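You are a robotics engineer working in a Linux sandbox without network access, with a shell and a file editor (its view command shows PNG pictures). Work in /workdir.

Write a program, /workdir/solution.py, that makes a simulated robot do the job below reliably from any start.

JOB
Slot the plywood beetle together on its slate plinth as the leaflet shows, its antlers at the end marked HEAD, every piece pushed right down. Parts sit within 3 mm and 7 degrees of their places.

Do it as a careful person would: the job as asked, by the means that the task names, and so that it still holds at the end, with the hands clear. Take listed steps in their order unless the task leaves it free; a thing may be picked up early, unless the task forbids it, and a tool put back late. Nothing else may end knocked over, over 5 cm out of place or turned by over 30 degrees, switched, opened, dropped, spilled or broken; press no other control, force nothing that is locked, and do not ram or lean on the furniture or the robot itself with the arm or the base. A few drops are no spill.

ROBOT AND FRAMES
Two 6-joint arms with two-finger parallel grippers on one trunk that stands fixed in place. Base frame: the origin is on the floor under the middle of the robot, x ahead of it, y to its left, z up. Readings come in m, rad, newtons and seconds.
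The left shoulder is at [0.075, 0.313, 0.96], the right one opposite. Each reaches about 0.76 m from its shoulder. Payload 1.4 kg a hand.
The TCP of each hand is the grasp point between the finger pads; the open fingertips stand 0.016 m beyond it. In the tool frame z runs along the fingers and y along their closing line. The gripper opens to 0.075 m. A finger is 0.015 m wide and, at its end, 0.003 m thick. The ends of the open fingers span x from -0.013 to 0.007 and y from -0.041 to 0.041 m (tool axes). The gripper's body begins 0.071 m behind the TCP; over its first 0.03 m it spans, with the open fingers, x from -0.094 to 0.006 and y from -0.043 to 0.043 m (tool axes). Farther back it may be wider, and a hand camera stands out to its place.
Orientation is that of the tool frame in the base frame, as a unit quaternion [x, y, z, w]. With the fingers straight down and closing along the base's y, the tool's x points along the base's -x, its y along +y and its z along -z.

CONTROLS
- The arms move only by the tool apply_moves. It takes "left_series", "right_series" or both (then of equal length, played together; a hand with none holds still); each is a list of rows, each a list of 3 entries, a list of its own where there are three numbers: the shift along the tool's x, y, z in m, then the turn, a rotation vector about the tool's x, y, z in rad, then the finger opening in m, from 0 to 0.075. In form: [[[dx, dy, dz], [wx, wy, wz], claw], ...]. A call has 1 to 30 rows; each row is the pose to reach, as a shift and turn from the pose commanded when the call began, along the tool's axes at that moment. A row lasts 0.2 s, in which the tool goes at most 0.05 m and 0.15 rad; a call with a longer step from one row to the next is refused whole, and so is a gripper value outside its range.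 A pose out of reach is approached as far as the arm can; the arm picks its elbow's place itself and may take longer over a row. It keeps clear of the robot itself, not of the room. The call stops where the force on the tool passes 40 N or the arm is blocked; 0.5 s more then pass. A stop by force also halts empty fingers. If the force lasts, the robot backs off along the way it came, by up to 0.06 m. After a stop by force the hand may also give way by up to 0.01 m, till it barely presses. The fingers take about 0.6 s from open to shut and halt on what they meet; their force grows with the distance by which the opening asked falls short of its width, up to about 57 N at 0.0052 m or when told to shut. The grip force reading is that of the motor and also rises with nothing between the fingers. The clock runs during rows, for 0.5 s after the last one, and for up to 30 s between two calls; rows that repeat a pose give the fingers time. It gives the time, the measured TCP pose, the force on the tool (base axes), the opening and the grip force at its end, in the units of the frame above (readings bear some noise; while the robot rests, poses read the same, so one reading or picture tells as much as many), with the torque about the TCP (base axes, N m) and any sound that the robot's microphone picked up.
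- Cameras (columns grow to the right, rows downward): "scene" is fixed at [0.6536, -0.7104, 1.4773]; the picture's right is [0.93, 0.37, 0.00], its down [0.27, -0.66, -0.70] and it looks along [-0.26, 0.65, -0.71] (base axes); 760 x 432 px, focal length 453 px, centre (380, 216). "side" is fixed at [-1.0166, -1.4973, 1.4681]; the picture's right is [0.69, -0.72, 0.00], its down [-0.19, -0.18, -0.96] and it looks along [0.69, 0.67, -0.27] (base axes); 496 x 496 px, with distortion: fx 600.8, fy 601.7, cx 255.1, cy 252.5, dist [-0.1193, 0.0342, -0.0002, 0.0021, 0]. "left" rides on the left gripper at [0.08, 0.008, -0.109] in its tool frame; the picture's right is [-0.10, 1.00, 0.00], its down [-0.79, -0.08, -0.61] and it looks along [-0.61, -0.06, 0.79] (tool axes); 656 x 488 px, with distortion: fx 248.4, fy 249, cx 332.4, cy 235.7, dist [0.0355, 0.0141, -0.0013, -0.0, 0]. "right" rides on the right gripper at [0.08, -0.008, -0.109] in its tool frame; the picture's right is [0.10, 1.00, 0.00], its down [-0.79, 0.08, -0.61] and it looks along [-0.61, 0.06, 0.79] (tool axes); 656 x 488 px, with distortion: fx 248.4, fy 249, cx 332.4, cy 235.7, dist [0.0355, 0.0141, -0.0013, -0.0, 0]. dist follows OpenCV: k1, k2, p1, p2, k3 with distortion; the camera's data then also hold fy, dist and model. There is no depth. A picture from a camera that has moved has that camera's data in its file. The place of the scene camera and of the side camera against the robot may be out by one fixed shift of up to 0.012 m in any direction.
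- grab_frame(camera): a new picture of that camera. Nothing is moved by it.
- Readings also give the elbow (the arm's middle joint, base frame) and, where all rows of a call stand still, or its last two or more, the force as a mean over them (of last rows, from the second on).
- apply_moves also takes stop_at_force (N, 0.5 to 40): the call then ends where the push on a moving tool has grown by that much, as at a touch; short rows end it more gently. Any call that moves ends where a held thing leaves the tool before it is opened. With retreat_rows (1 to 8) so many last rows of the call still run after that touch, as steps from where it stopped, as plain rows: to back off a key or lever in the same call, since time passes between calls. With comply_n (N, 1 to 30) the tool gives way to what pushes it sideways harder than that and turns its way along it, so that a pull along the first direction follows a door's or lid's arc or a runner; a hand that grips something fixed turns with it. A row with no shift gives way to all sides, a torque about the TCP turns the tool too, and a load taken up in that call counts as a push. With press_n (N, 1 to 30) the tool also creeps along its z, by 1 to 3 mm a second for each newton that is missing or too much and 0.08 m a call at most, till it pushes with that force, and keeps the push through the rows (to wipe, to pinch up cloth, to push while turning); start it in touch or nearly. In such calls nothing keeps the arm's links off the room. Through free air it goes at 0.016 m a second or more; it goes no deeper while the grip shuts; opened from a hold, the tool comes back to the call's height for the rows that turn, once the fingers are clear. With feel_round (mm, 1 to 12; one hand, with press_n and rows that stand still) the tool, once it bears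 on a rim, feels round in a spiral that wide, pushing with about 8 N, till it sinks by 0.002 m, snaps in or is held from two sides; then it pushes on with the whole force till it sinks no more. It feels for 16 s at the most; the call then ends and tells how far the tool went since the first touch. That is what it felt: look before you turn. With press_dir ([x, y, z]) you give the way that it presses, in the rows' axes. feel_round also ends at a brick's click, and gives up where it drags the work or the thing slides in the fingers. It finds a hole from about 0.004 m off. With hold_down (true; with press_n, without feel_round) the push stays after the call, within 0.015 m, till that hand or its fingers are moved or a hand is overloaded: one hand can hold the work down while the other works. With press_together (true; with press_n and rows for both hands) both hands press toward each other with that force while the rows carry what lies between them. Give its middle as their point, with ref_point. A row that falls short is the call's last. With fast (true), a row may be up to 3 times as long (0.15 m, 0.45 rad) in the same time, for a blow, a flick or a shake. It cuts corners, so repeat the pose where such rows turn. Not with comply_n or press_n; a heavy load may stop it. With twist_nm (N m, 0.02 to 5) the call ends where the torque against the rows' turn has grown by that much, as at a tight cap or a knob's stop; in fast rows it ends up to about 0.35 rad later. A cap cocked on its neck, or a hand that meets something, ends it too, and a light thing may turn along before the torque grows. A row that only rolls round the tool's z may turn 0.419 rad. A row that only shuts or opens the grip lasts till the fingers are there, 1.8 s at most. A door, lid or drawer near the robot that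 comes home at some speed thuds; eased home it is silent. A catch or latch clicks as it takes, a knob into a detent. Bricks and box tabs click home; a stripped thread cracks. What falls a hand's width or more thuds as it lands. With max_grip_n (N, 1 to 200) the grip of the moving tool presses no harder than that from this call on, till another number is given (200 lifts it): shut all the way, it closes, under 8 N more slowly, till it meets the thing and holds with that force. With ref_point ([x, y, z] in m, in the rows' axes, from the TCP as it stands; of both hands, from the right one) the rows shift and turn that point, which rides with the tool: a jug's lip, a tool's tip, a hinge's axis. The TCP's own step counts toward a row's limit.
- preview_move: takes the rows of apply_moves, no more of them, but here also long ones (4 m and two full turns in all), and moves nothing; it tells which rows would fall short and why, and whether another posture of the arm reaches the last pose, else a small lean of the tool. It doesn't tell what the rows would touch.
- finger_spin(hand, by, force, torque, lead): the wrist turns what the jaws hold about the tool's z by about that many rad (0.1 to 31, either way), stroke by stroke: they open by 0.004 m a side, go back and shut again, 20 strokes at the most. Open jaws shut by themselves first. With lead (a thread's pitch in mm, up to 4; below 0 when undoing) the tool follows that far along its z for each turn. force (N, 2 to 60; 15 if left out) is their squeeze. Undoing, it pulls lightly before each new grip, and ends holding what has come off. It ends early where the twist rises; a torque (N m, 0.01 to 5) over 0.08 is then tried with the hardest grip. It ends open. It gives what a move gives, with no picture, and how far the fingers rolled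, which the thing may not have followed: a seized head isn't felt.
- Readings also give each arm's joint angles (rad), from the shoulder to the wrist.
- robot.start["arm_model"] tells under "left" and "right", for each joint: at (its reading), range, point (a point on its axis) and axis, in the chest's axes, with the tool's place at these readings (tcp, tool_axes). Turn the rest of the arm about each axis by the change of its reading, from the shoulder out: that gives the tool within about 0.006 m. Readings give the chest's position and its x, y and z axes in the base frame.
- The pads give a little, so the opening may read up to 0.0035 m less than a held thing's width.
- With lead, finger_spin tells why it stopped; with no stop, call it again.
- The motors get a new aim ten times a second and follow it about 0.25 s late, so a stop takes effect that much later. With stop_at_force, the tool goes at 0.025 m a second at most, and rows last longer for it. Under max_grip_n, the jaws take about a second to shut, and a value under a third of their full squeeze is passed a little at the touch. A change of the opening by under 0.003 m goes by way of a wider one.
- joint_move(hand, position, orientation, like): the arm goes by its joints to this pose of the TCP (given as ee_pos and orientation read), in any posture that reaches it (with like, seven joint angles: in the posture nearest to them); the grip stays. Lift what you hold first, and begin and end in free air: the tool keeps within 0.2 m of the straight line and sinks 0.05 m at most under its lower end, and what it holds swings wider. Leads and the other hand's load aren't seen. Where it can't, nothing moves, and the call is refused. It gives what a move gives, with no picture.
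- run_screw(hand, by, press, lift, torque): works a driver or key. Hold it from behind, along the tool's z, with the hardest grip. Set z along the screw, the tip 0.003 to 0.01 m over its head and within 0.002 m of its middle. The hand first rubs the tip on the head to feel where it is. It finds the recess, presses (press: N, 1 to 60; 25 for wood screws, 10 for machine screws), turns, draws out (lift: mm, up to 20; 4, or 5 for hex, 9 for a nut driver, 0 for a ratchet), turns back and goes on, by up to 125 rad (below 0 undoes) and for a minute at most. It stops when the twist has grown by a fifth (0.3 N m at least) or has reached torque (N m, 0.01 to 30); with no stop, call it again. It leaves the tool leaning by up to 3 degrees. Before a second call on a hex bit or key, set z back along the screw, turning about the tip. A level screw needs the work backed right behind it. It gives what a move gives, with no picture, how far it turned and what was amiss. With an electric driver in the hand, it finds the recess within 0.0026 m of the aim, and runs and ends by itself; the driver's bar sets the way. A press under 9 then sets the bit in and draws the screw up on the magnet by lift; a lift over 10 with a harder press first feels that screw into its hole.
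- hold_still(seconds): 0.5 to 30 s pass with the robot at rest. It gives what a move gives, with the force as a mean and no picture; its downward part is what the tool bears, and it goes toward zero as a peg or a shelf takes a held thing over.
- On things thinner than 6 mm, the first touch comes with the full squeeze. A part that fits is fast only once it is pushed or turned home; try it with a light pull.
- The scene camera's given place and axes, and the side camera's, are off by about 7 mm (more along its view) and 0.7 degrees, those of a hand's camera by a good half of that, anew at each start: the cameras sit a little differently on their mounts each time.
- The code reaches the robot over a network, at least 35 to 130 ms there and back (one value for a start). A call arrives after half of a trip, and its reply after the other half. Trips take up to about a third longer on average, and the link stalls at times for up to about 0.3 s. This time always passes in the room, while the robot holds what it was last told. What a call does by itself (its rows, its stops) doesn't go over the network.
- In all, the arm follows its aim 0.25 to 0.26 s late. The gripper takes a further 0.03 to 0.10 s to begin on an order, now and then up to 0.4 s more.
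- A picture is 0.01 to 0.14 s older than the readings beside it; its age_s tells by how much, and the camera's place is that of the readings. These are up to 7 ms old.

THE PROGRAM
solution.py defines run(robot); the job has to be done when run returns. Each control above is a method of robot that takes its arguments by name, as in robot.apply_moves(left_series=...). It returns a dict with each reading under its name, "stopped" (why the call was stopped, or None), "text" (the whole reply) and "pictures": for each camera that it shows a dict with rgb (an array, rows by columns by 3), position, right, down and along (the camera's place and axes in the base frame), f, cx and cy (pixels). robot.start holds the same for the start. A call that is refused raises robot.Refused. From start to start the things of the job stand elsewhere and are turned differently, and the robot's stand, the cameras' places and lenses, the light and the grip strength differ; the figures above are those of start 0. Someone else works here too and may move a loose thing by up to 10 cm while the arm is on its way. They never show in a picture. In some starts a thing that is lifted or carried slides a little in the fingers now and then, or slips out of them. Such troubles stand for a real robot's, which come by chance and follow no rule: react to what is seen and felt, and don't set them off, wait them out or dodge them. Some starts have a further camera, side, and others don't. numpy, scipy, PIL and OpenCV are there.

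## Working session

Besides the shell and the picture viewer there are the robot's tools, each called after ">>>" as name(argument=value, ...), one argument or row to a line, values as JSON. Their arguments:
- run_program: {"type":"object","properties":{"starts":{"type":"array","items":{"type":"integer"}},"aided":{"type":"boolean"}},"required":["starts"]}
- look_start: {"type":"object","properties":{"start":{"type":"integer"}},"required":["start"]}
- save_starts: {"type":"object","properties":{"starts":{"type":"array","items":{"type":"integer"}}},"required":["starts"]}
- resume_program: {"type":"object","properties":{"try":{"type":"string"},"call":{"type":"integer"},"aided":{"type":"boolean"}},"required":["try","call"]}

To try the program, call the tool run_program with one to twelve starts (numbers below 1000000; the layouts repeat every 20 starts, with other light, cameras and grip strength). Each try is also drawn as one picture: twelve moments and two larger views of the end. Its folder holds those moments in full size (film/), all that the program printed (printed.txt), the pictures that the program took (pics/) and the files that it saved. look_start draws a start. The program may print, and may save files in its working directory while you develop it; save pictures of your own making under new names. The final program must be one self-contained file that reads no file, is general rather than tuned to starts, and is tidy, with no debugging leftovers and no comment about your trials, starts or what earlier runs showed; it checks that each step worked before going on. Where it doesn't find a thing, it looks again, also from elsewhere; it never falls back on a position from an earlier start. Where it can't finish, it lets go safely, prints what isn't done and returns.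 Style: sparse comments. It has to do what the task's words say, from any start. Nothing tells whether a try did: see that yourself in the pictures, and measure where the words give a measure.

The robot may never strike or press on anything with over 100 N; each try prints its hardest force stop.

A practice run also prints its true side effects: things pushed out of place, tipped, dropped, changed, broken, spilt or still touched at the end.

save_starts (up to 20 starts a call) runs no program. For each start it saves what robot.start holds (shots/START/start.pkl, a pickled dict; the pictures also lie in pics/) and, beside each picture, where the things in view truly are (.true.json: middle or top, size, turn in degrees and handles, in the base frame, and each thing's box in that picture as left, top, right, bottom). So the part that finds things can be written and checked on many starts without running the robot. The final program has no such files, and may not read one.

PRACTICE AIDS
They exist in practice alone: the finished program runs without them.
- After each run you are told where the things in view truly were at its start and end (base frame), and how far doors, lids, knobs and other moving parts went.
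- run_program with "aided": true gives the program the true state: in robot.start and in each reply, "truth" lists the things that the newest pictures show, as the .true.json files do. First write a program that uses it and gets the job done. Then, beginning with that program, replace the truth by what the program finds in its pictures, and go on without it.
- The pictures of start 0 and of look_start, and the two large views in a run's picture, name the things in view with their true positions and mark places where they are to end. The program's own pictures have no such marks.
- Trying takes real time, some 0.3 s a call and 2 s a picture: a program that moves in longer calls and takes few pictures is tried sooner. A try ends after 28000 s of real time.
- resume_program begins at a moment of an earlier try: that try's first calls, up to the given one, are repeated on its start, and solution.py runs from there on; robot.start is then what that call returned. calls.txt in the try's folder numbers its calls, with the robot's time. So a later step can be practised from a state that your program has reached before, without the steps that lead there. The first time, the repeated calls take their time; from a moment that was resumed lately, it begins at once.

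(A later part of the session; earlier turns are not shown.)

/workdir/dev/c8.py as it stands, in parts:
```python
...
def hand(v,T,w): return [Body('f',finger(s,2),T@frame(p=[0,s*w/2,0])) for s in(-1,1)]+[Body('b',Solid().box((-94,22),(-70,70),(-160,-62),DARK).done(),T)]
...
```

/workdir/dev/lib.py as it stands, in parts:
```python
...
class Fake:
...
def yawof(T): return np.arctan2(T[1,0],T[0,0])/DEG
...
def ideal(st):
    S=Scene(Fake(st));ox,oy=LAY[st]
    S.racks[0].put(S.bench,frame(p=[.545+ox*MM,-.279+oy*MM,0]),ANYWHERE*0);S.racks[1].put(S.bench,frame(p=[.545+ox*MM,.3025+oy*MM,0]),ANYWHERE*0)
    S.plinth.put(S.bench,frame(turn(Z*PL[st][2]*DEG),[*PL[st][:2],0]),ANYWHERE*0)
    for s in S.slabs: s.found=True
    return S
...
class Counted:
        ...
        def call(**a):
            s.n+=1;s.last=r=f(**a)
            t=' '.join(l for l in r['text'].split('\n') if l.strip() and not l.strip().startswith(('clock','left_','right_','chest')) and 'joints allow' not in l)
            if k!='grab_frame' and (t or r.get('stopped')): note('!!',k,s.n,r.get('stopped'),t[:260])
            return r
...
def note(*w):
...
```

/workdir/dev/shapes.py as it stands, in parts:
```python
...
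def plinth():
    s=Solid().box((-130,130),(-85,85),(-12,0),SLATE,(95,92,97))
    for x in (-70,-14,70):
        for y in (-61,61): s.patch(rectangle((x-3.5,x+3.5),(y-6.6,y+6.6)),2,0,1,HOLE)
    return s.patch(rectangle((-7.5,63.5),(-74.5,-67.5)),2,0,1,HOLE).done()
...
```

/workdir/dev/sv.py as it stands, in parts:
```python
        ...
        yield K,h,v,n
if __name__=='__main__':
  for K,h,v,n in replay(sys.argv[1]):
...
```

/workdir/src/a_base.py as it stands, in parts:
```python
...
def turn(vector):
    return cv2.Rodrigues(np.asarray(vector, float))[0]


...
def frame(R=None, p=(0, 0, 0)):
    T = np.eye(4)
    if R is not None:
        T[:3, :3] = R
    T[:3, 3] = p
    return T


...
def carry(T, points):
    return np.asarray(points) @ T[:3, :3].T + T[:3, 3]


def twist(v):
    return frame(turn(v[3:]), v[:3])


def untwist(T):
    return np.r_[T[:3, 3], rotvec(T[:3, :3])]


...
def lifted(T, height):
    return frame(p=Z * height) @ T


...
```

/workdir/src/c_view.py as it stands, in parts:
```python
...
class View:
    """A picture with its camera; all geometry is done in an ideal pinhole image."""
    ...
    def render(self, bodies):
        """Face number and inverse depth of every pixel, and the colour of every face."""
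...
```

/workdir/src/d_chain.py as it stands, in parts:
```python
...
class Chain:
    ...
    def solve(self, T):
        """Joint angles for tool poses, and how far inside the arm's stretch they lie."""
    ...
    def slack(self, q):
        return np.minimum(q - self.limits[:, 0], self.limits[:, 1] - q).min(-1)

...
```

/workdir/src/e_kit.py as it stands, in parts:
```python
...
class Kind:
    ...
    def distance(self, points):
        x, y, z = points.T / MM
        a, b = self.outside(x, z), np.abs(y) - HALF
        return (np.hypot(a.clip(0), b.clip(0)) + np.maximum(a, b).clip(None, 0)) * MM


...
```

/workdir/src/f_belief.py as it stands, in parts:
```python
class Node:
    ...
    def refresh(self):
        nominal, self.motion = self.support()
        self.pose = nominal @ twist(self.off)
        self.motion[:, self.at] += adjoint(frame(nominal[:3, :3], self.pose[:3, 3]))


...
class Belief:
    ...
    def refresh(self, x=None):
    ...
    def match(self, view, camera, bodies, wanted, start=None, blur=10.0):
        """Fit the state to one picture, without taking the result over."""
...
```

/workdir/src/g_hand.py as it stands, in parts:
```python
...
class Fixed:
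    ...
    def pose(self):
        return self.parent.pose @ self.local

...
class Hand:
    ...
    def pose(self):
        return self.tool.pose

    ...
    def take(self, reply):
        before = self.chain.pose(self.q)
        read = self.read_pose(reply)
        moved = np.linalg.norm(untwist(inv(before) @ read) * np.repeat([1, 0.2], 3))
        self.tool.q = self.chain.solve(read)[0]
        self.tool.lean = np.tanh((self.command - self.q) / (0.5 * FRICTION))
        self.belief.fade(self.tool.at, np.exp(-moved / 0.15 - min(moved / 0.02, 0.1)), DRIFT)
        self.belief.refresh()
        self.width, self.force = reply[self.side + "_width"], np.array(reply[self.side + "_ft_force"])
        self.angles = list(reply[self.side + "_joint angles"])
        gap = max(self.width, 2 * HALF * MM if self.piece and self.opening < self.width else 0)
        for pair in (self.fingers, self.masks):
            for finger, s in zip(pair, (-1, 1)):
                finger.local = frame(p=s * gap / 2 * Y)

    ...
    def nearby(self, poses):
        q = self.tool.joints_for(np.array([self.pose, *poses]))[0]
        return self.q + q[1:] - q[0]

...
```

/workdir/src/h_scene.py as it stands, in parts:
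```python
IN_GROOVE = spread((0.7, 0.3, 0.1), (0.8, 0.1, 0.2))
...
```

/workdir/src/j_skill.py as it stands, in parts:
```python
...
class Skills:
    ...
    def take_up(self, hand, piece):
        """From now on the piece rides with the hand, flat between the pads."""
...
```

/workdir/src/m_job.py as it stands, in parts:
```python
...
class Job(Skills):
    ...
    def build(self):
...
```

>>> run_program(
  starts=[60,61,67,68,72,76,79,83],
)

```text
start 60: the program crashed; ended at 4 s after 3 calls; force stops 0; side effects: none; picture: runs/019_start60/film.png
truly, at the start (base frame, m): slate plinth middle [0.522, 0.025, 0.746], turned -163.0 degrees; leg arch middle [0.435, -0.225, 0.774], turned -90.0 degrees; leg arch middle [0.505, -0.225, 0.774], turned -90.0 degrees; leg arch middle [0.575, -0.225, 0.774], turned -90.0 degrees; beetle spine middle [0.65, -0.28, 0.778], turned -90.0 degrees; antlers middle [0.655, 0.37, 0.78], turned -90.0 degrees; head piece middle [0.46, 0.37, 0.765], turned -90.0 degrees; neck shield middle [0.59, 0.37, 0.768], turned -90.0 degrees; middle rib middle [0.435, 0.25, 0.769], turned -90.0 degrees; large rib middle [0.545, 0.25, 0.774], turned -90.0 degrees; large rib middle [0.6, 0.25, 0.774], turned -90.0 degrees; large rib middle [0.655, 0.25, 0.774], turned -90.0 degrees; middle rib middle [0.49, 0.25, 0.769], turned -90.0 degrees; tail rib middle [0.525, 0.37, 0.765], turned -90.0 degrees; wing case middle [0.505, -0.36, 0.769], turned -90.0 degrees; wing case middle [0.575, -0.36, 0.769], turned -90.0 degrees
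truly, at the end (base frame, m): slate plinth middle [0.522, 0.025, 0.746], turned -163.0 degrees; leg arch middle [0.435, -0.225, 0.774], turned -90.0 degrees; leg arch middle [0.505, -0.225, 0.774], turned -90.0 degrees; leg arch middle [0.575, -0.225, 0.774], turned -90.0 degrees; beetle spine middle [0.65, -0.28, 0.778], turned -90.0 degrees; antlers middle [0.655, 0.37, 0.78], turned -90.0 degrees; head piece middle [0.46, 0.37, 0.765], turned -90.0 degrees; neck shield middle [0.59, 0.37, 0.768], turned -90.0 degrees; middle rib middle [0.435, 0.25, 0.769], turned -90.0 degrees; large rib middle [0.545, 0.25, 0.774], turned -90.0 degrees; large rib middle [0.6, 0.25, 0.774], turned -90.0 degrees; large rib middle [0.655, 0.25, 0.774], turned -90.0 degrees; middle rib middle [0.49, 0.25, 0.769], turned -90.0 degrees; tail rib middle [0.525, 0.37, 0.765], turned -90.0 degrees; wing case middle [0.505, -0.36, 0.769], turned -90.0 degrees; wing case middle [0.575, -0.36, 0.769], turned -90.0 degrees
Traceback (most recent call last):
  File "solution.py", line 10, in run
    try: K.build();print('done')
         ~~~~~~~^^
  File "/workdir/src/m_job.py", line 32, in build
    if not all(slab.found for slab in self.scene.slabs) and not self.survey():
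                                                                ~~~~~~~~~~~^^
  File "/workdir/src/j_skill.py", line 66, in survey
    view = scene.picture(hand)
  File "/workdir/src/h_scene.py", line 48, in picture
    return View(hand.call("grab_frame", camera=hand.side)["pictures"][hand.side])
                ~~~~~~~~~^^^^^^^^^^^^^^^^^^^^^^^^^^^^^^^^
  File "/workdir/src/g_hand.py", line 119, in call
    hand.take(reply)
    ~~~~~~~~~^^^^^^^
  File "/workdir/src/g_hand.py", line 102, in take
    read = self.read_pose(reply)
  File "/workdir/src/g_hand.py", line 98, in read_pose
    return frame(Rotation.from_quat(reply[self.side + "_orientation"]).as_matrix(), reply[self.side + "_ee_pos"])
                                    ~~~~~^^^^^^^^^^^^^^^^^^^^^^^^^^^^
KeyError: 'left_orientation'

start 61: the program crashed; ended at 4 s after 3 calls; force stops 0; side effects: none; picture: runs/019_start61/film.png
truly, at the start (base frame, m): slate plinth middle [0.534, -0.021, 0.746], turned 101.0 degrees; leg arch middle [0.435, -0.275, 0.774], turned -90.0 degrees; leg arch middle [0.505, -0.275, 0.774], turned -90.0 degrees; leg arch middle [0.575, -0.275, 0.774], turned -90.0 degrees; beetle spine middle [0.65, -0.33, 0.778], turned -90.0 degrees; antlers middle [0.655, 0.32, 0.78], turned -90.0 degrees; head piece middle [0.46, 0.32, 0.765], turned -90.0 degrees; neck shield middle [0.59, 0.32, 0.768], turned -90.0 degrees; middle rib middle [0.435, 0.2, 0.769], turned -90.0 degrees; large rib middle [0.545, 0.2, 0.774], turned -90.0 degrees; large rib middle [0.6, 0.2, 0.774], turned -90.0 degrees; large rib middle [0.655, 0.2, 0.774], turned -90.0 degrees; middle rib middle [0.49, 0.2, 0.769], turned -90.0 degrees; tail rib middle [0.525, 0.32, 0.765],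 turned -90.0 degrees; wing case middle [0.505, -0.41, 0.769], turned -90.0 degrees; wing case middle [0.575, -0.41, 0.769], turned -90.0 degrees
truly, at the end (base frame, m): slate plinth middle [0.534, -0.021, 0.746], turned 101.0 degrees; leg arch middle [0.435, -0.275, 0.774], turned -90.0 degrees; leg arch middle [0.505, -0.275, 0.774], turned -90.0 degrees; leg arch middle [0.575, -0.275, 0.774], turned -90.0 degrees; beetle spine middle [0.65, -0.33, 0.778], turned -90.0 degrees; antlers middle [0.655, 0.32, 0.78], turned -90.0 degrees; head piece middle [0.46, 0.32, 0.765], turned -90.0 degrees; neck shield middle [0.59, 0.32, 0.768], turned -90.0 degrees; middle rib middle [0.435, 0.2, 0.769], turned -90.0 degrees; large rib middle [0.545, 0.2, 0.774], turned -90.0 degrees; large rib middle [0.6, 0.2, 0.774], turned -90.0 degrees; large rib middle [0.655, 0.2, 0.774], turned -90.0 degrees; middle rib middle [0.49, 0.2, 0.769], turned -90.0 degrees; tail rib middle [0.525, 0.32, 0.765], turned -90.0 degrees; wing case middle [0.505, -0.41, 0.769], turned -90.0 degrees; wing case middle [0.575, -0.41, 0.769], turned -90.0 degrees
Traceback (most recent call last):
  File "solution.py", line 10, in run
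    try: K.build();print('done')
         ~~~~~~~^^
  File "/workdir/src/m_job.py", line 32, in build
    if not all(slab.found for slab in self.scene.slabs) and not self.survey():
                                                                ~~~~~~~~~~~^^
  File "/workdir/src/j_skill.py", line 66, in survey
    view = scene.picture(hand)
  File "/workdir/src/h_scene.py", line 48, in picture
    return View(hand.call("grab_frame", camera=hand.side)["pictures"][hand.side])
                ~~~~~~~~~^^^^^^^^^^^^^^^^^^^^^^^^^^^^^^^^
  File "/workdir/src/g_hand.py", line 119, in call
    hand.take(reply)
    ~~~~~~~~~^^^^^^^
  File "/workdir/src/g_hand.py", line 102, in take
    read = self.read_pose(reply)
  File "/workdir/src/g_hand.py", line 98, in read_pose
    return frame(Rotation.from_quat(reply[self.side + "_orientation"]).as_matrix(), reply[self.side + "_ee_pos"])
                                    ~~~~~^^^^^^^^^^^^^^^^^^^^^^^^^^^^
KeyError: 'left_orientation'

start 67: the program crashed; ended at 3 s after 3 calls; force stops 0; side effects: none; picture: runs/019_start67/film.png
truly, at the start (base frame, m): slate plinth middle [0.469, 0.128, 0.746], turned 171.0 degrees; leg arch middle [0.385, -0.175, 0.774], turned -90.0 degrees; leg arch middle [0.455, -0.175, 0.774], turned -90.0 degrees; leg arch middle [0.525, -0.175, 0.774], turned -90.0 degrees; beetle spine middle [0.6, -0.23, 0.778], turned -90.0 degrees; antlers middle [0.605, 0.42, 0.78], turned -90.0 degrees; head piece middle [0.41, 0.42, 0.765], turned -90.0 degrees; neck shield middle [0.54, 0.42, 0.768], turned -90.0 degrees; middle rib middle [0.385, 0.3, 0.769], turned -90.0 degrees; large rib middle [0.495, 0.3, 0.774], turned -90.0 degrees; large rib middle [0.55, 0.3, 0.774],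 turned -90.0 degrees; large rib middle [0.605, 0.3, 0.774], turned -90.0 degrees; middle rib middle [0.44, 0.3, 0.769], turned -90.0 degrees; tail rib middle [0.475, 0.42, 0.765], turned -90.0 degrees; wing case middle [0.455, -0.31, 0.769], turned -90.0 degrees; wing case middle [0.525, -0.31, 0.769], turned -90.0 degrees
truly, at the end (base frame, m): slate plinth middle [0.469, 0.128, 0.746], turned 171.0 degrees; leg arch middle [0.385, -0.175, 0.774], turned -90.0 degrees; leg arch middle [0.455, -0.175, 0.774], turned -90.0 degrees; leg arch middle [0.525, -0.175, 0.774], turned -90.0 degrees; beetle spine middle [0.6, -0.23, 0.778], turned -90.0 degrees; antlers middle [0.605, 0.42, 0.78], turned -90.0 degrees; head piece middle [0.41, 0.42, 0.765], turned -90.0 degrees; neck shield middle [0.54, 0.42, 0.768], turned -90.0 degrees; middle rib middle [0.385, 0.3, 0.769], turned -90.0 degrees; large rib middle [0.495, 0.3, 0.774], turned -90.0 degrees; large rib middle [0.55, 0.3, 0.774], turned -90.0 degrees; large rib middle [0.605, 0.3, 0.774], turned -90.0 degrees; middle rib middle [0.44, 0.3, 0.769], turned -90.0 degrees; tail rib middle [0.475, 0.42, 0.765], turned -90.0 degrees; wing case middle [0.455, -0.31, 0.769], turned -90.0 degrees; wing case middle [0.525, -0.31, 0.769], turned -90.0 degrees
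Traceback (most recent call last):
  File "solution.py", line 10, in run
    try: K.build();print('done')
         ~~~~~~~^^
  File "/workdir/src/m_job.py", line 32, in build
    if not all(slab.found for slab in self.scene.slabs) and not self.survey():
                                                                ~~~~~~~~~~~^^
  File "/workdir/src/j_skill.py", line 66, in survey
    view = scene.picture(hand)
  File "/workdir/src/h_scene.py", line 48, in picture
    return View(hand.call("grab_frame", camera=hand.side)["pictures"][hand.side])
                ~~~~~~~~~^^^^^^^^^^^^^^^^^^^^^^^^^^^^^^^^
  File "/workdir/src/g_hand.py", line 119, in call
    hand.take(reply)
    ~~~~~~~~~^^^^^^^
  File "/workdir/src/g_hand.py", line 102, in take
    read = self.read_pose(reply)
  File "/workdir/src/g_hand.py", line 98, in read_pose
    return frame(Rotation.from_quat(reply[self.side + "_orientation"]).as_matrix(), reply[self.side + "_ee_pos"])
                                    ~~~~~^^^^^^^^^^^^^^^^^^^^^^^^^^^^
KeyError: 'left_orientation'

start 68: the program crashed; ended at 4 s after 3 calls; force stops 0; side effects: none; picture: runs/019_start68/film.png
truly, at the start (base frame, m): slate plinth middle [0.491, -0.039, 0.746], turned -80.0 degrees; leg arch middle [0.385, -0.275, 0.774], turned -90.0 degrees; leg arch middle [0.455, -0.275, 0.774], turned -90.0 degrees; leg arch middle [0.525, -0.275, 0.774], turned -90.0 degrees; beetle spine middle [0.6, -0.33, 0.778], turned -90.0 degrees; antlers middle [0.605, 0.32, 0.78], turned -90.0 degrees; head piece middle [0.41, 0.32, 0.765], turned -90.0 degrees; neck shield middle [0.54, 0.32, 0.768], turned -90.0 degrees; middle rib middle [0.385, 0.2, 0.769], turned -90.0 degrees; large rib middle [0.495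, 0.2, 0.774], turned -90.0 degrees; large rib middle [0.55, 0.2, 0.774], turned -90.0 degrees; large rib middle [0.605, 0.2, 0.774], turned -90.0 degrees; middle rib middle [0.44, 0.2, 0.769], turned -90.0 degrees; tail rib middle [0.475, 0.32, 0.765], turned -90.0 degrees; wing case middle [0.455, -0.41, 0.769], turned -90.0 degrees; wing case middle [0.525, -0.41, 0.769], turned -90.0 degrees
truly, at the end (base frame, m): slate plinth middle [0.491, -0.039, 0.746], turned -80.0 degrees; leg arch middle [0.385, -0.275, 0.774], turned -90.0 degrees; leg arch middle [0.455, -0.275, 0.774], turned -90.0 degrees; leg arch middle [0.525, -0.275, 0.774], turned -90.0 degrees; beetle spine middle [0.6, -0.33, 0.778], turned -90.0 degrees; antlers middle [0.605, 0.32, 0.78], turned -90.0 degrees; head piece middle [0.41, 0.32, 0.765], turned -90.0 degrees; neck shield middle [0.54, 0.32, 0.768], turned -90.0 degrees; middle rib middle [0.385, 0.2, 0.769], turned -90.0 degrees; large rib middle [0.495, 0.2, 0.774], turned -90.0 degrees; large rib middle [0.55, 0.2, 0.774], turned -90.0 degrees; large rib middle [0.605, 0.2, 0.774], turned -90.0 degrees; middle rib middle [0.44, 0.2, 0.769], turned -90.0 degrees; tail rib middle [0.475, 0.32, 0.765], turned -90.0 degrees; wing case middle [0.455, -0.41, 0.769], turned -90.0 degrees; wing case middle [0.525, -0.41, 0.769], turned -90.0 degrees
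Traceback (most recent call last):
  File "solution.py", line 10, in run
    try: K.build();print('done')
         ~~~~~~~^^
  File "/workdir/src/m_job.py", line 32, in build
    if not all(slab.found for slab in self.scene.slabs) and not self.survey():
                                                                ~~~~~~~~~~~^^
  File "/workdir/src/j_skill.py", line 66, in survey
    view = scene.picture(hand)
  File "/workdir/src/h_scene.py", line 48, in picture
    return View(hand.call("grab_frame", camera=hand.side)["pictures"][hand.side])
                ~~~~~~~~~^^^^^^^^^^^^^^^^^^^^^^^^^^^^^^^^
  File "/workdir/src/g_hand.py", line 119, in call
    hand.take(reply)
    ~~~~~~~~~^^^^^^^
  File "/workdir/src/g_hand.py", line 102, in take
    read = self.read_pose(reply)
  File "/workdir/src/g_hand.py", line 98, in read_pose
    return frame(Rotation.from_quat(reply[self.side + "_orientation"]).as_matrix(), reply[self.side + "_ee_pos"])
                                    ~~~~~^^^^^^^^^^^^^^^^^^^^^^^^^^^^
KeyError: 'left_orientation'

start 72: the program crashed; ended at 4 s after 3 calls; force stops 0; side effects: none; picture: runs/019_start72/film.png
truly, at the start (base frame, m): slate plinth middle [0.548, 0.075, 0.746], turned -99.0 degrees; leg arch middle [0.435, -0.175, 0.774], turned -90.0 degrees; leg arch middle [0.505, -0.175, 0.774], turned -90.0 degrees; leg arch middle [0.575, -0.175, 0.774], turned -90.0 degrees; beetle spine middle [0.65, -0.23, 0.778], turned -90.0 degrees; antlers middle [0.655, 0.42, 0.78], turned -90.0 degrees; head piece middle [0.46, 0.42, 0.765], turned -90.0 degrees; neck shield middle [0.59, 0.42, 0.768], turned -90.0 degrees; middle rib middle [0.435, 0.3, 0.769], turned -90.0 degrees; large rib middle [0.545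, 0.3, 0.774], turned -90.0 degrees; large rib middle [0.6, 0.3, 0.774], turned -90.0 degrees; large rib middle [0.655, 0.3, 0.774], turned -90.0 degrees; middle rib middle [0.49, 0.3, 0.769], turned -90.0 degrees; tail rib middle [0.525, 0.42, 0.765], turned -90.0 degrees; wing case middle [0.505, -0.31, 0.769], turned -90.0 degrees; wing case middle [0.575, -0.31, 0.769], turned -90.0 degrees
truly, at the end (base frame, m): slate plinth middle [0.548, 0.075, 0.746], turned -99.0 degrees; leg arch middle [0.435, -0.175, 0.774], turned -90.0 degrees; leg arch middle [0.505, -0.175, 0.774], turned -90.0 degrees; leg arch middle [0.575, -0.175, 0.774], turned -90.0 degrees; beetle spine middle [0.65, -0.23, 0.778], turned -90.0 degrees; antlers middle [0.655, 0.42, 0.78], turned -90.0 degrees; head piece middle [0.46, 0.42, 0.765], turned -90.0 degrees; neck shield middle [0.59, 0.42, 0.768], turned -90.0 degrees; middle rib middle [0.435, 0.3, 0.769], turned -90.0 degrees; large rib middle [0.545, 0.3, 0.774], turned -90.0 degrees; large rib middle [0.6, 0.3, 0.774], turned -90.0 degrees; large rib middle [0.655, 0.3, 0.774], turned -90.0 degrees; middle rib middle [0.49, 0.3, 0.769], turned -90.0 degrees; tail rib middle [0.525, 0.42, 0.765], turned -90.0 degrees; wing case middle [0.505, -0.31, 0.769], turned -90.0 degrees; wing case middle [0.575, -0.31, 0.769], turned -90.0 degrees
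Traceback (most recent call last):
  File "solution.py", line 10, in run
    try: K.build();print('done')
         ~~~~~~~^^
  File "/workdir/src/m_job.py", line 32, in build
    if not all(slab.found for slab in self.scene.slabs) and not self.survey():
                                                                ~~~~~~~~~~~^^
  File "/workdir/src/j_skill.py", line 66, in survey
    view = scene.picture(hand)
  File "/workdir/src/h_scene.py", line 48, in picture
    return View(hand.call("grab_frame", camera=hand.side)["pictures"][hand.side])
                ~~~~~~~~~^^^^^^^^^^^^^^^^^^^^^^^^^^^^^^^^
  File "/workdir/src/g_hand.py", line 119, in call
    hand.take(reply)
    ~~~~~~~~~^^^^^^^
  File "/workdir/src/g_hand.py", line 102, in take
    read = self.read_pose(reply)
  File "/workdir/src/g_hand.py", line 98, in read_pose
    return frame(Rotation.from_quat(reply[self.side + "_orientation"]).as_matrix(), reply[self.side + "_ee_pos"])
                                    ~~~~~^^^^^^^^^^^^^^^^^^^^^^^^^^^^
KeyError: 'left_orientation'

start 76: the program crashed; ended at 3 s after 3 calls; force stops 0; side effects: none; picture: runs/019_start76/film.png
truly, at the start (base frame, m): slate plinth middle [0.478, -0.094, 0.746], turned -178.0 degrees; leg arch middle [0.385, -0.275, 0.774], turned -90.0 degrees; leg arch middle [0.455, -0.275, 0.774], turned -90.0 degrees; leg arch middle [0.525, -0.275, 0.774], turned -90.0 degrees; beetle spine middle [0.6, -0.33, 0.778], turned -90.0 degrees; antlers middle [0.605, 0.32, 0.78], turned -90.0 degrees; head piece middle [0.41, 0.32, 0.765], turned -90.0 degrees; neck shield middle [0.54, 0.32, 0.768], turned -90.0 degrees; middle rib middle [0.385, 0.2, 0.769], turned -90.0 degrees; large rib middle [0.495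, 0.2, 0.774], turned -90.0 degrees; large rib middle [0.55, 0.2, 0.774], turned -90.0 degrees; large rib middle [0.605, 0.2, 0.774], turned -90.0 degrees; middle rib middle [0.44, 0.2, 0.769], turned -90.0 degrees; tail rib middle [0.475, 0.32, 0.765], turned -90.0 degrees; wing case middle [0.455, -0.41, 0.769], turned -90.0 degrees; wing case middle [0.525, -0.41, 0.769], turned -90.0 degrees
truly, at the end (base frame, m): slate plinth middle [0.478, -0.094, 0.746], turned -178.0 degrees; leg arch middle [0.385, -0.275, 0.774], turned -90.0 degrees; leg arch middle [0.455, -0.275, 0.774], turned -90.0 degrees; leg arch middle [0.525, -0.275, 0.774], turned -90.0 degrees; beetle spine middle [0.6, -0.33, 0.778], turned -90.0 degrees; antlers middle [0.605, 0.32, 0.78], turned -90.0 degrees; head piece middle [0.41, 0.32, 0.765], turned -90.0 degrees; neck shield middle [0.54, 0.32, 0.768], turned -90.0 degrees; middle rib middle [0.385, 0.2, 0.769], turned -90.0 degrees; large rib middle [0.495, 0.2, 0.774], turned -90.0 degrees; large rib middle [0.55, 0.2, 0.774], turned -90.0 degrees; large rib middle [0.605, 0.2, 0.774], turned -90.0 degrees; middle rib middle [0.44, 0.2, 0.769], turned -90.0 degrees; tail rib middle [0.475, 0.32, 0.765], turned -90.0 degrees; wing case middle [0.455, -0.41, 0.769], turned -90.0 degrees; wing case middle [0.525, -0.41, 0.769], turned -90.0 degrees
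Traceback (most recent call last):
  File "solution.py", line 10, in run
    try: K.build();print('done')
         ~~~~~~~^^
  File "/workdir/src/m_job.py", line 32, in build
    if not all(slab.found for slab in self.scene.slabs) and not self.survey():
                                                                ~~~~~~~~~~~^^
  File "/workdir/src/j_skill.py", line 66, in survey
    view = scene.picture(hand)
  File "/workdir/src/h_scene.py", line 48, in picture
    return View(hand.call("grab_frame", camera=hand.side)["pictures"][hand.side])
                ~~~~~~~~~^^^^^^^^^^^^^^^^^^^^^^^^^^^^^^^^
  File "/workdir/src/g_hand.py", line 119, in call
    hand.take(reply)
    ~~~~~~~~~^^^^^^^
  File "/workdir/src/g_hand.py", line 102, in take
    read = self.read_pose(reply)
  File "/workdir/src/g_hand.py", line 98, in read_pose
    return frame(Rotation.from_quat(reply[self.side + "_orientation"]).as_matrix(), reply[self.side + "_ee_pos"])
                                    ~~~~~^^^^^^^^^^^^^^^^^^^^^^^^^^^^
KeyError: 'left_orientation'

start 79: the program crashed; ended at 4 s after 3 calls; force stops 0; side effects: none; picture: runs/019_start79/film.png
truly, at the start (base frame, m): slate plinth middle [0.522, 0.07, 0.746], turned -165.0 degrees; leg arch middle [0.435, -0.225, 0.774], turned -90.0 degrees; leg arch middle [0.505, -0.225, 0.774], turned -90.0 degrees; leg arch middle [0.575, -0.225, 0.774], turned -90.0 degrees; beetle spine middle [0.65, -0.28, 0.778], turned -90.0 degrees; antlers middle [0.655, 0.37, 0.78], turned -90.0 degrees; head piece middle [0.46, 0.37, 0.765], turned -90.0 degrees; neck shield middle [0.59, 0.37, 0.768], turned -90.0 degrees; middle rib middle [0.435, 0.25, 0.769], turned -90.0 degrees; large rib middle [0.545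, 0.25, 0.774], turned -90.0 degrees; large rib middle [0.6, 0.25, 0.774], turned -90.0 degrees; large rib middle [0.655, 0.25, 0.774], turned -90.0 degrees; middle rib middle [0.49, 0.25, 0.769], turned -90.0 degrees; tail rib middle [0.525, 0.37, 0.765], turned -90.0 degrees; wing case middle [0.505, -0.36, 0.769], turned -90.0 degrees; wing case middle [0.575, -0.36, 0.769], turned -90.0 degrees
truly, at the end (base frame, m): slate plinth middle [0.522, 0.07, 0.746], turned -165.0 degrees; leg arch middle [0.435, -0.225, 0.774], turned -90.0 degrees; leg arch middle [0.505, -0.225, 0.774], turned -90.0 degrees; leg arch middle [0.575, -0.225, 0.774], turned -90.0 degrees; beetle spine middle [0.65, -0.28, 0.778], turned -90.0 degrees; antlers middle [0.655, 0.37, 0.78], turned -90.0 degrees; head piece middle [0.46, 0.37, 0.765], turned -90.0 degrees; neck shield middle [0.59, 0.37, 0.768], turned -90.0 degrees; middle rib middle [0.435, 0.25, 0.769], turned -90.0 degrees; large rib middle [0.545, 0.25, 0.774], turned -90.0 degrees; large rib middle [0.6, 0.25, 0.774], turned -90.0 degrees; large rib middle [0.655, 0.25, 0.774], turned -90.0 degrees; middle rib middle [0.49, 0.25, 0.769], turned -90.0 degrees; tail rib middle [0.525, 0.37, 0.765], turned -90.0 degrees; wing case middle [0.505, -0.36, 0.769], turned -90.0 degrees; wing case middle [0.575, -0.36, 0.769], turned -90.0 degrees
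Traceback (most recent call last):
  File "solution.py", line 10, in run
    try: K.build();print('done')
         ~~~~~~~^^
  File "/workdir/src/m_job.py", line 32, in build
    if not all(slab.found for slab in self.scene.slabs) and not self.survey():
                                                                ~~~~~~~~~~~^^
  File "/workdir/src/j_skill.py", line 66, in survey
    view = scene.picture(hand)
  File "/workdir/src/h_scene.py", line 48, in picture
    return View(hand.call("grab_frame", camera=hand.side)["pictures"][hand.side])
                ~~~~~~~~~^^^^^^^^^^^^^^^^^^^^^^^^^^^^^^^^
  File "/workdir/src/g_hand.py", line 119, in call
    hand.take(reply)
    ~~~~~~~~~^^^^^^^
  File "/workdir/src/g_hand.py", line 102, in take
    read = self.read_pose(reply)
  File "/workdir/src/g_hand.py", line 98, in read_pose
    return frame(Rotation.from_quat(reply[self.side + "_orientation"]).as_matrix(), reply[self.side + "_ee_pos"])
                                    ~~~~~^^^^^^^^^^^^^^^^^^^^^^^^^^^^
KeyError: 'left_orientation'

start 83: the program crashed; ended at 3 s after 3 calls; force stops 0; side effects: none; picture: runs/019_start83/film.png
truly, at the start (base frame, m): slate plinth middle [0.405, 0.01, 0.746], turned -100.0 degrees; leg arch middle [0.285, -0.225, 0.774], turned -90.0 degrees; leg arch middle [0.355, -0.225, 0.774], turned -90.0 degrees; leg arch middle [0.425, -0.225, 0.774], turned -90.0 degrees; beetle spine middle [0.5, -0.28, 0.778], turned -90.0 degrees; antlers middle [0.505, 0.37, 0.78], turned -90.0 degrees; head piece middle [0.31, 0.37, 0.765], turned -90.0 degrees; neck shield middle [0.44, 0.37, 0.768], turned -90.0 degrees; middle rib middle [0.285, 0.25, 0.769], turned -90.0 degrees; large rib middle [0.395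, 0.25, 0.774], turned -90.0 degrees; large rib middle [0.45, 0.25, 0.774], turned -90.0 degrees; large rib middle [0.505, 0.25, 0.774], turned -90.0 degrees; middle rib middle [0.34, 0.25, 0.769], turned -90.0 degrees; tail rib middle [0.375, 0.37, 0.765], turned -90.0 degrees; wing case middle [0.355, -0.36, 0.769], turned -90.0 degrees; wing case middle [0.425, -0.36, 0.769], turned -90.0 degrees
truly, at the end (base frame, m): slate plinth middle [0.405, 0.01, 0.746], turned -100.0 degrees; leg arch middle [0.285, -0.225, 0.774], turned -90.0 degrees; leg arch middle [0.355, -0.225, 0.774], turned -90.0 degrees; leg arch middle [0.425, -0.225, 0.774], turned -90.0 degrees; beetle spine middle [0.5, -0.28, 0.778], turned -90.0 degrees; antlers middle [0.505, 0.37, 0.78], turned -90.0 degrees; head piece middle [0.31, 0.37, 0.765], turned -90.0 degrees; neck shield middle [0.44, 0.37, 0.768], turned -90.0 degrees; middle rib middle [0.285, 0.25, 0.769], turned -90.0 degrees; large rib middle [0.395, 0.25, 0.774], turned -90.0 degrees; large rib middle [0.45, 0.25, 0.774], turned -90.0 degrees; large rib middle [0.505, 0.25, 0.774], turned -90.0 degrees; middle rib middle [0.34, 0.25, 0.769], turned -90.0 degrees; tail rib middle [0.375, 0.37, 0.765], turned -90.0 degrees; wing case middle [0.355, -0.36, 0.769], turned -90.0 degrees; wing case middle [0.425, -0.36, 0.769], turned -90.0 degrees
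Traceback (most recent call last):
  File "solution.py", line 10, in run
    try: K.build();print('done')
         ~~~~~~~^^
  File "/workdir/src/m_job.py", line 32, in build
    if not all(slab.found for slab in self.scene.slabs) and not self.survey():
                                                                ~~~~~~~~~~~^^
  File "/workdir/src/j_skill.py", line 66, in survey
    view = scene.picture(hand)
  File "/workdir/src/h_scene.py", line 48, in picture
    return View(hand.call("grab_frame", camera=hand.side)["pictures"][hand.side])
                ~~~~~~~~~^^^^^^^^^^^^^^^^^^^^^^^^^^^^^^^^
  File "/workdir/src/g_hand.py", line 119, in call
    hand.take(reply)
    ~~~~~~~~~^^^^^^^
  File "/workdir/src/g_hand.py", line 102, in take
    read = self.read_pose(reply)
  File "/workdir/src/g_hand.py", line 98, in read_pose
    return frame(Rotation.from_quat(reply[self.side + "_orientation"]).as_matrix(), reply[self.side + "_ee_pos"])
                                    ~~~~~^^^^^^^^^^^^^^^^^^^^^^^^^^^^
KeyError: 'left_orientation'
```

```bash
cd /workdir; cat > dev/sm <<'E'
#!/bin/bash
for d in /workdir/runs/$1*; do echo "== $(basename $d) $(tail -n1 $d/log.txt | cut -c1-5)s $(grep '#####' $d/log.txt | tail -n1 | cut -c11-)"
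awk 'function out(){if(n)printf "%s p%d w%d%s | ",n,p,w,x} /=====/{out(); s=$0; sub(/.*===== /,"",s); split(s,a," "); n=a[1]; if(s~/False/)n=n"(relay)"; if(match(s,/lean -?[1-9][0-9]*/))n=n"/"substr(s,RSTART+5,RLENGTH-5); p=0;w=0;x=""} / peck /{p++} /wiggled/{w++} /refit/{x=x" R"} END{out();print ""}' $d/log.txt; grep -E '!!|END' $d/log.txt | cut -c1-200 | head -5; done
E
chmod +x dev/sm; dev/sm 019
```

```text
== 019_start60 s 
== 019_start61 s 
== 019_start67 s 
== 019_start68 s 
== 019_start72 s 
== 019_start76 s 
== 019_start79 s 
== 019_start83 s tail: cannot open '/workdir/runs/019_start60/log.txt' for reading: No such file or directory
grep: /workdir/runs/019_start60/log.txt: No such file or directory
awk: fatal: cannot open file `/workdir/runs/019_start60/log.txt' for reading: No such file or directory
grep: /workdir/runs/019_start60/log.txt: No such file or directory
tail: cannot open '/workdir/runs/019_start61/log.txt' for reading: No such file or directory
grep: /workdir/runs/019_start61/log.txt: No such file or directory
awk: fatal: cannot open file `/workdir/runs/019_start61/log.txt' for reading: No such file or directory
grep: /workdir/runs/019_start61/log.txt: No such file or directory
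tail: cannot open '/workdir/runs/019_start67/log.txt' for reading: No such file or directory
grep: /workdir/runs/019_start67/log.txt: No such file or directory
awk: fatal: cannot open file `/workdir/runs/019_start67/log.txt' for reading: No such file or directory
grep: /workdir/runs/019_start67/log.txt: No such file or directory
tail: cannot open '/workdir/runs/019_start68/log.txt' for reading: No such file or directory
grep: /workdir/runs/019_start68/log.txt: No such file or directory
awk: fatal: cannot open file `/workdir/runs/019_start68/log.txt' for reading: No such file or directory
grep: /workdir/runs/019_start68/log.txt: No such file or directory
tail: cannot open '/workdir/runs/019_start72/log.txt' for reading: No such file or directory
grep: /workdir/runs/019_start72/log.txt: No such file or directory
awk: fatal: cannot open file `/workdir/runs/019_start72/log.txt' for reading: No such file or directory
grep: /workdir/runs/019_start72/log.txt: No such file or directory
tail: cannot open '/workdir/runs/019_start76/log.txt' for reading: No such file or directory
grep: /workdir/runs/019_start76/log.txt: No such file or directory
awk: fatal: cannot open file `/workdir/runs/019_start76/log.txt' for reading: No such file or directory
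grep: /workdir/runs/019_start76/log.txt: No such file or directory
tail: cannot open '/workdir/runs/019_start79/log.txt' for reading: No such file or directory
grep: /workdir/runs/019_start79/log.txt: No such file or directory
awk: fatal: cannot open file `/workdir/runs/019_start79/log.txt' for reading: No such file or directory
grep: /workdir/runs/019_start79/log.txt: No such file or directory
tail: cannot open '/workdir/runs/019_start83/log.txt' for reading: No such file or directory
grep: /workdir/runs/019_start83/log.txt: No such file or directory
awk: fatal: cannot open file `/workdir/runs/019_start83/log.txt' for reading: No such file or directory
grep: /workdir/runs/019_start83/log.txt: No such file or directory
```

```bash
cd /workdir; python - <<'E'
s=open('src/h_scene.py').read()
s=s.replace('''        return View(hand.call("grab_frame", camera=hand.side)["pictures"][hand.side])''','''        hand.call("hold_still", seconds=0.5)
        return View(hand.robot.grab_frame(camera=hand.side)["pictures"][hand.side])''')
open('src/h_scene.py','w').write(s)
E
cat > dev/toy.py <<'E'
from lib import *
class Toy:
    class Refused(Exception): pass
    def __init__(s,st,events=None):
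        s.start=Fake(st).start;s.S=ideal(st);s.cmd={h.side:h.chain.pose(h.q) for h in s.S.hands};s.w={k:.075 for k in s.cmd};s.n=0;s.events=events or (lambda s:None);s.rng=np.random.default_rng(0)
        s.H={h.side:h for h in s.S.hands}
    def reply(s,stopped=None):
        r=dict(stopped=stopped,text='')
        for k,h in s.H.items():
            T=h.chain.pose(h.q);r.update({k+'_ee_pos':T[:3,3].tolist(),k+'_orientation':Rotation.from_matrix(T[:3,:3]).as_quat().tolist(),k+'_width':s.w[k],k+'_ft_force':[0,0,0],k+'_joint angles':[0]*7})
            for pair in (h.fingers,h.masks):
                for f,sg in zip(pair,(-1,1)): f.local=frame(p=sg*s.w[k]/2*Y)
        return r
    def floor(s,p):
        loc=inv(s.S.plinth.pose)@p.pose
        for name,seat in sum(STEPS,[]):
            if name==p.name and np.linalg.norm((loc-seat)[:2,3])<.008: return (s.S.plinth.pose@seat)[2,3]
        return .74
    def goto(s,h,T):
        q=h.chain.solve(T)[0]
        if h.chain.slack(q)<0 or h.chain.solve(T)[1]<0: note('TOY out of reach',q)
        h.tool.q=h.q.clip(q-FRICTION,q+FRICTION);h.tool.lean=np.tanh((q-h.q)/(.5*FRICTION));s.S.belief.refresh()
        if h.piece:
            d=s.floor(h.piece)-h.piece.pose[2,3]
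            if d>0 and abs(h.piece.pose[2,2])>.9: h.tool.q=h.nearby([lifted(h.pose,d)])[0];s.S.belief.refresh()
    def apply_moves(s,max_grip_n=None,**a):
        (k,rows),=a.items();k=k[:-7];h=s.H[k];o=s.cmd[k];last=o;assert 1<=len(rows)<=30
        for d,w,c in rows:
            T=o@twist(np.r_[d,w]);st=untwist(inv(last)@T);assert np.linalg.norm(st[:3])<.05 and np.linalg.norm(st[3:])<.15 and 0<=c<=.075;last=T
            s.goto(h,T)
            if c<.005 and not h.piece and s.w[k]>.005:
                for p in s.S.pieces:
                    if p.kind.distance(carry(inv(p.pose)@h.pose,[[0,0,.01]]))[0]<.006 and abs(p.pose[:3,1]@h.pose[:3,1])>.9:
                        Skills.take_up(None,h,p);break
            if c>.008 and h.piece:
                p=h.piece;h.piece=None
                if p.parent is h.tool:
                    T2=frame(turn(Z*yawof(p.pose)*DEG),[*p.pose[:2,3],s.floor(p)]);p.put(s.S.plinth,inv(s.S.plinth.pose)@T2,IN_GROOVE);p.place='seated'
            s.w[k]=max(c,.0055*bool(h.piece))
        s.cmd[k]=last;s.n+=1;s.events(s);return s.reply()
    def joint_move(s,hand,position,orientation,like):
        s.cmd[hand]=frame(Rotation.from_quat(orientation).as_matrix(),position);s.goto(s.H[hand],s.cmd[hand]);return s.reply()
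    def hold_still(s,seconds): return s.reply()
    def grab_frame(s,camera):
        h=s.H[camera];T=h.chain.pose(h.q)@h.camera.local;p=dict(s.start['pictures'][camera],position=T[:3,3],right=T[:3,0],down=T[:3,1],along=T[:3,2],dist=[0]*5);p['fy']=p['f']
        v=View(p);v.pose=h.camera.pose;B=s.S.slabs+s.S.pieces+[b for x in s.S.hands for b in x.fingers+[x.palm]]+[s.S.bench]
        big=copy(v);big.f,big.c,big.w,big.h=2*v.f,2*v.c+.5,2*v.w,2*v.h
        ids,_,col,_=big.render(B);im=cv2.resize(np.nan_to_num(col,nan=200)[ids].astype(np.float32),(v.w,v.h),interpolation=cv2.INTER_AREA)
        p['rgb']=(cv2.GaussianBlur(im,(0,0),.6)+s.rng.normal(size=im.shape)*2).clip(0,255).astype(np.uint8)
        return dict(pictures={camera:p},text='',stopped=None)
if __name__=='__main__':
    os.makedirs('/tmp/toy'+sys.argv[1],exist_ok=True);os.chdir('/tmp/toy'+sys.argv[1])
    K=Job(Counted(Toy(int(sys.argv[1]))))
    try: K.build();print('done')
    except (Stuck,Slipped) as e: print(repr(e))
E
cd dev; (timeout 500 python toy.py 0 > /tmp/a.txt 2>&1 &); timeout 500 python toy.py 7 2>&1 | tail; sleep 5; tail /tmp/a.txt; grep -E '=====|TOY|set down' /tmp/toy7/log.txt | cut -c1-110 | tail -12;  grep -E 'TOY' /tmp/toy0/log.txt | head; tail -n1 /tmp/toy0/log.txt
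```

```text
done
done
  54 ===== middle rib left True cost 0.2 lean 0 tilt 0 [14.  0. 36.]
  61 ===== neck shield left True cost 0.4 lean 0 tilt -6 [17.4  0.  31.4]
  66 ===== tail rib left True cost 0.8 lean 0 tilt 0 [14.  0. 30.]
  72 ===== antlers left False cost 18.5 lean 6 tilt -6 [ 5.4  0.  32.6]
  74 set down [-1.1  1.  -1.1 -0.2  1.5  2.1] [0 0 0]
  75 ===== antlers right True cost 7.6 lean 0 tilt -54 [35.6  0.  53.1]
  83 ===== head piece left True cost 3.5 lean 0 tilt 18 [-16.5   0.   31.4]
  91 ===== wing case right True cost 9.2 lean 0 tilt 54 [-19.5   0.   46.3]
  94 ===== wing case right True cost 3.6 lean 0 tilt 42 [ 0.9  0.  43.9]
 107 ===== name plate right False cost 12.4 lean 0 tilt 0 [ 2.  0. 30.]
 110 set down [ 0.9  0.4 -1.1  0.5 -1.6  2.2] [0 0 0]
 112 ===== name plate left True cost 2.6 lean 0 tilt -18 [24.3  0.  42.6]
 112 ##### 16 call 397 cpu 112
```

```bash
cd /workdir; ls; wc -l src/*.py dev/*.py; cat solution.py; cat dev/sm dev/lg
```

```text
dev
pics
runs
shots
solution.py
src
start0
    65 src/a_base.py
    63 src/b_solid.py
   158 src/c_view.py
    76 src/d_chain.py
   136 src/e_kit.py
   153 src/f_belief.py
   252 src/g_hand.py
   152 src/h_scene.py
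   314 src/i_plan.py
   195 src/j_skill.py
   132 src/k_fitting.py
    39 src/m_job.py
    48 dev/ba.py
    20 dev/c1.py
    38 dev/c10.py
    23 dev/c11.py
    18 dev/c12.py
     8 dev/c2.py
    14 dev/c3.py
     4 dev/c4.py
    12 dev/c5.py
    18 dev/c6.py
    27 dev/c7.py
    38 dev/c8.py
    21 dev/c9.py
     7 dev/d1.py
    15 dev/d2.py
    14 dev/d3.py
    13 dev/driver.py
    20 dev/e1.py
    46 dev/eng.py
    12 dev/geo.py
    31 dev/kin0.py
    68 dev/lib.py
    38 dev/mot0.py
    60 dev/mot1.py
    41 dev/mot2.py
     6 dev/ov.py
    15 dev/p1.py
    63 dev/shapes.py
    24 dev/sv.py
    22 dev/t1.py
     7 dev/t2.py
    36 dev/t3.py
    15 dev/t4.py
    17 dev/t5.py
    50 dev/t6.py
    11 dev/t7.py
    11 dev/t8.py
    11 dev/t9.py
    55 dev/toy.py
    35 dev/vw.py
  2767 total
import sys; sys.path.insert(0,'/workdir/dev')
from lib import *
RESUME={}
def run(robot):
    robot=Counted(robot);st=int(os.getcwd().split('start')[1].split('_')[0])
    if st in RESUME:
        K,robot.n=load('/workdir/runs/'+RESUME[st],robot)
    else:
        K=Job(robot)
    try: K.build();print('done')
    except (Stuck,Slipped) as e:
        note('END',repr(e));print(repr(e),len(K.scene.seated()))
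        for h in K.hands: K.look(h)
#!/bin/bash
for d in /workdir/runs/$1*; do echo "== $(basename $d) $(tail -n1 $d/log.txt | cut -c1-5)s $(grep '#####' $d/log.txt | tail -n1 | cut -c11-)"
awk 'function out(){if(n)printf "%s p%d w%d%s | ",n,p,w,x} /=====/{out(); s=$0; sub(/.*===== /,"",s); split(s,a," "); n=a[1]; if(s~/False/)n=n"(relay)"; if(match(s,/lean -?[1-9][0-9]*/))n=n"/"substr(s,RSTART+5,RLENGTH-5); p=0;w=0;x=""} / peck /{p++} /wiggled/{w++} /refit/{x=x" R"} END{out();print ""}' $d/log.txt; grep -E '!!|END' $d/log.txt | cut -c1-200 | head -5; done
#!/bin/bash
grep -v 'None [a-z]* joints allow' /workdir/runs/$1*/log.txt | cut -c1-${2:-170}
```

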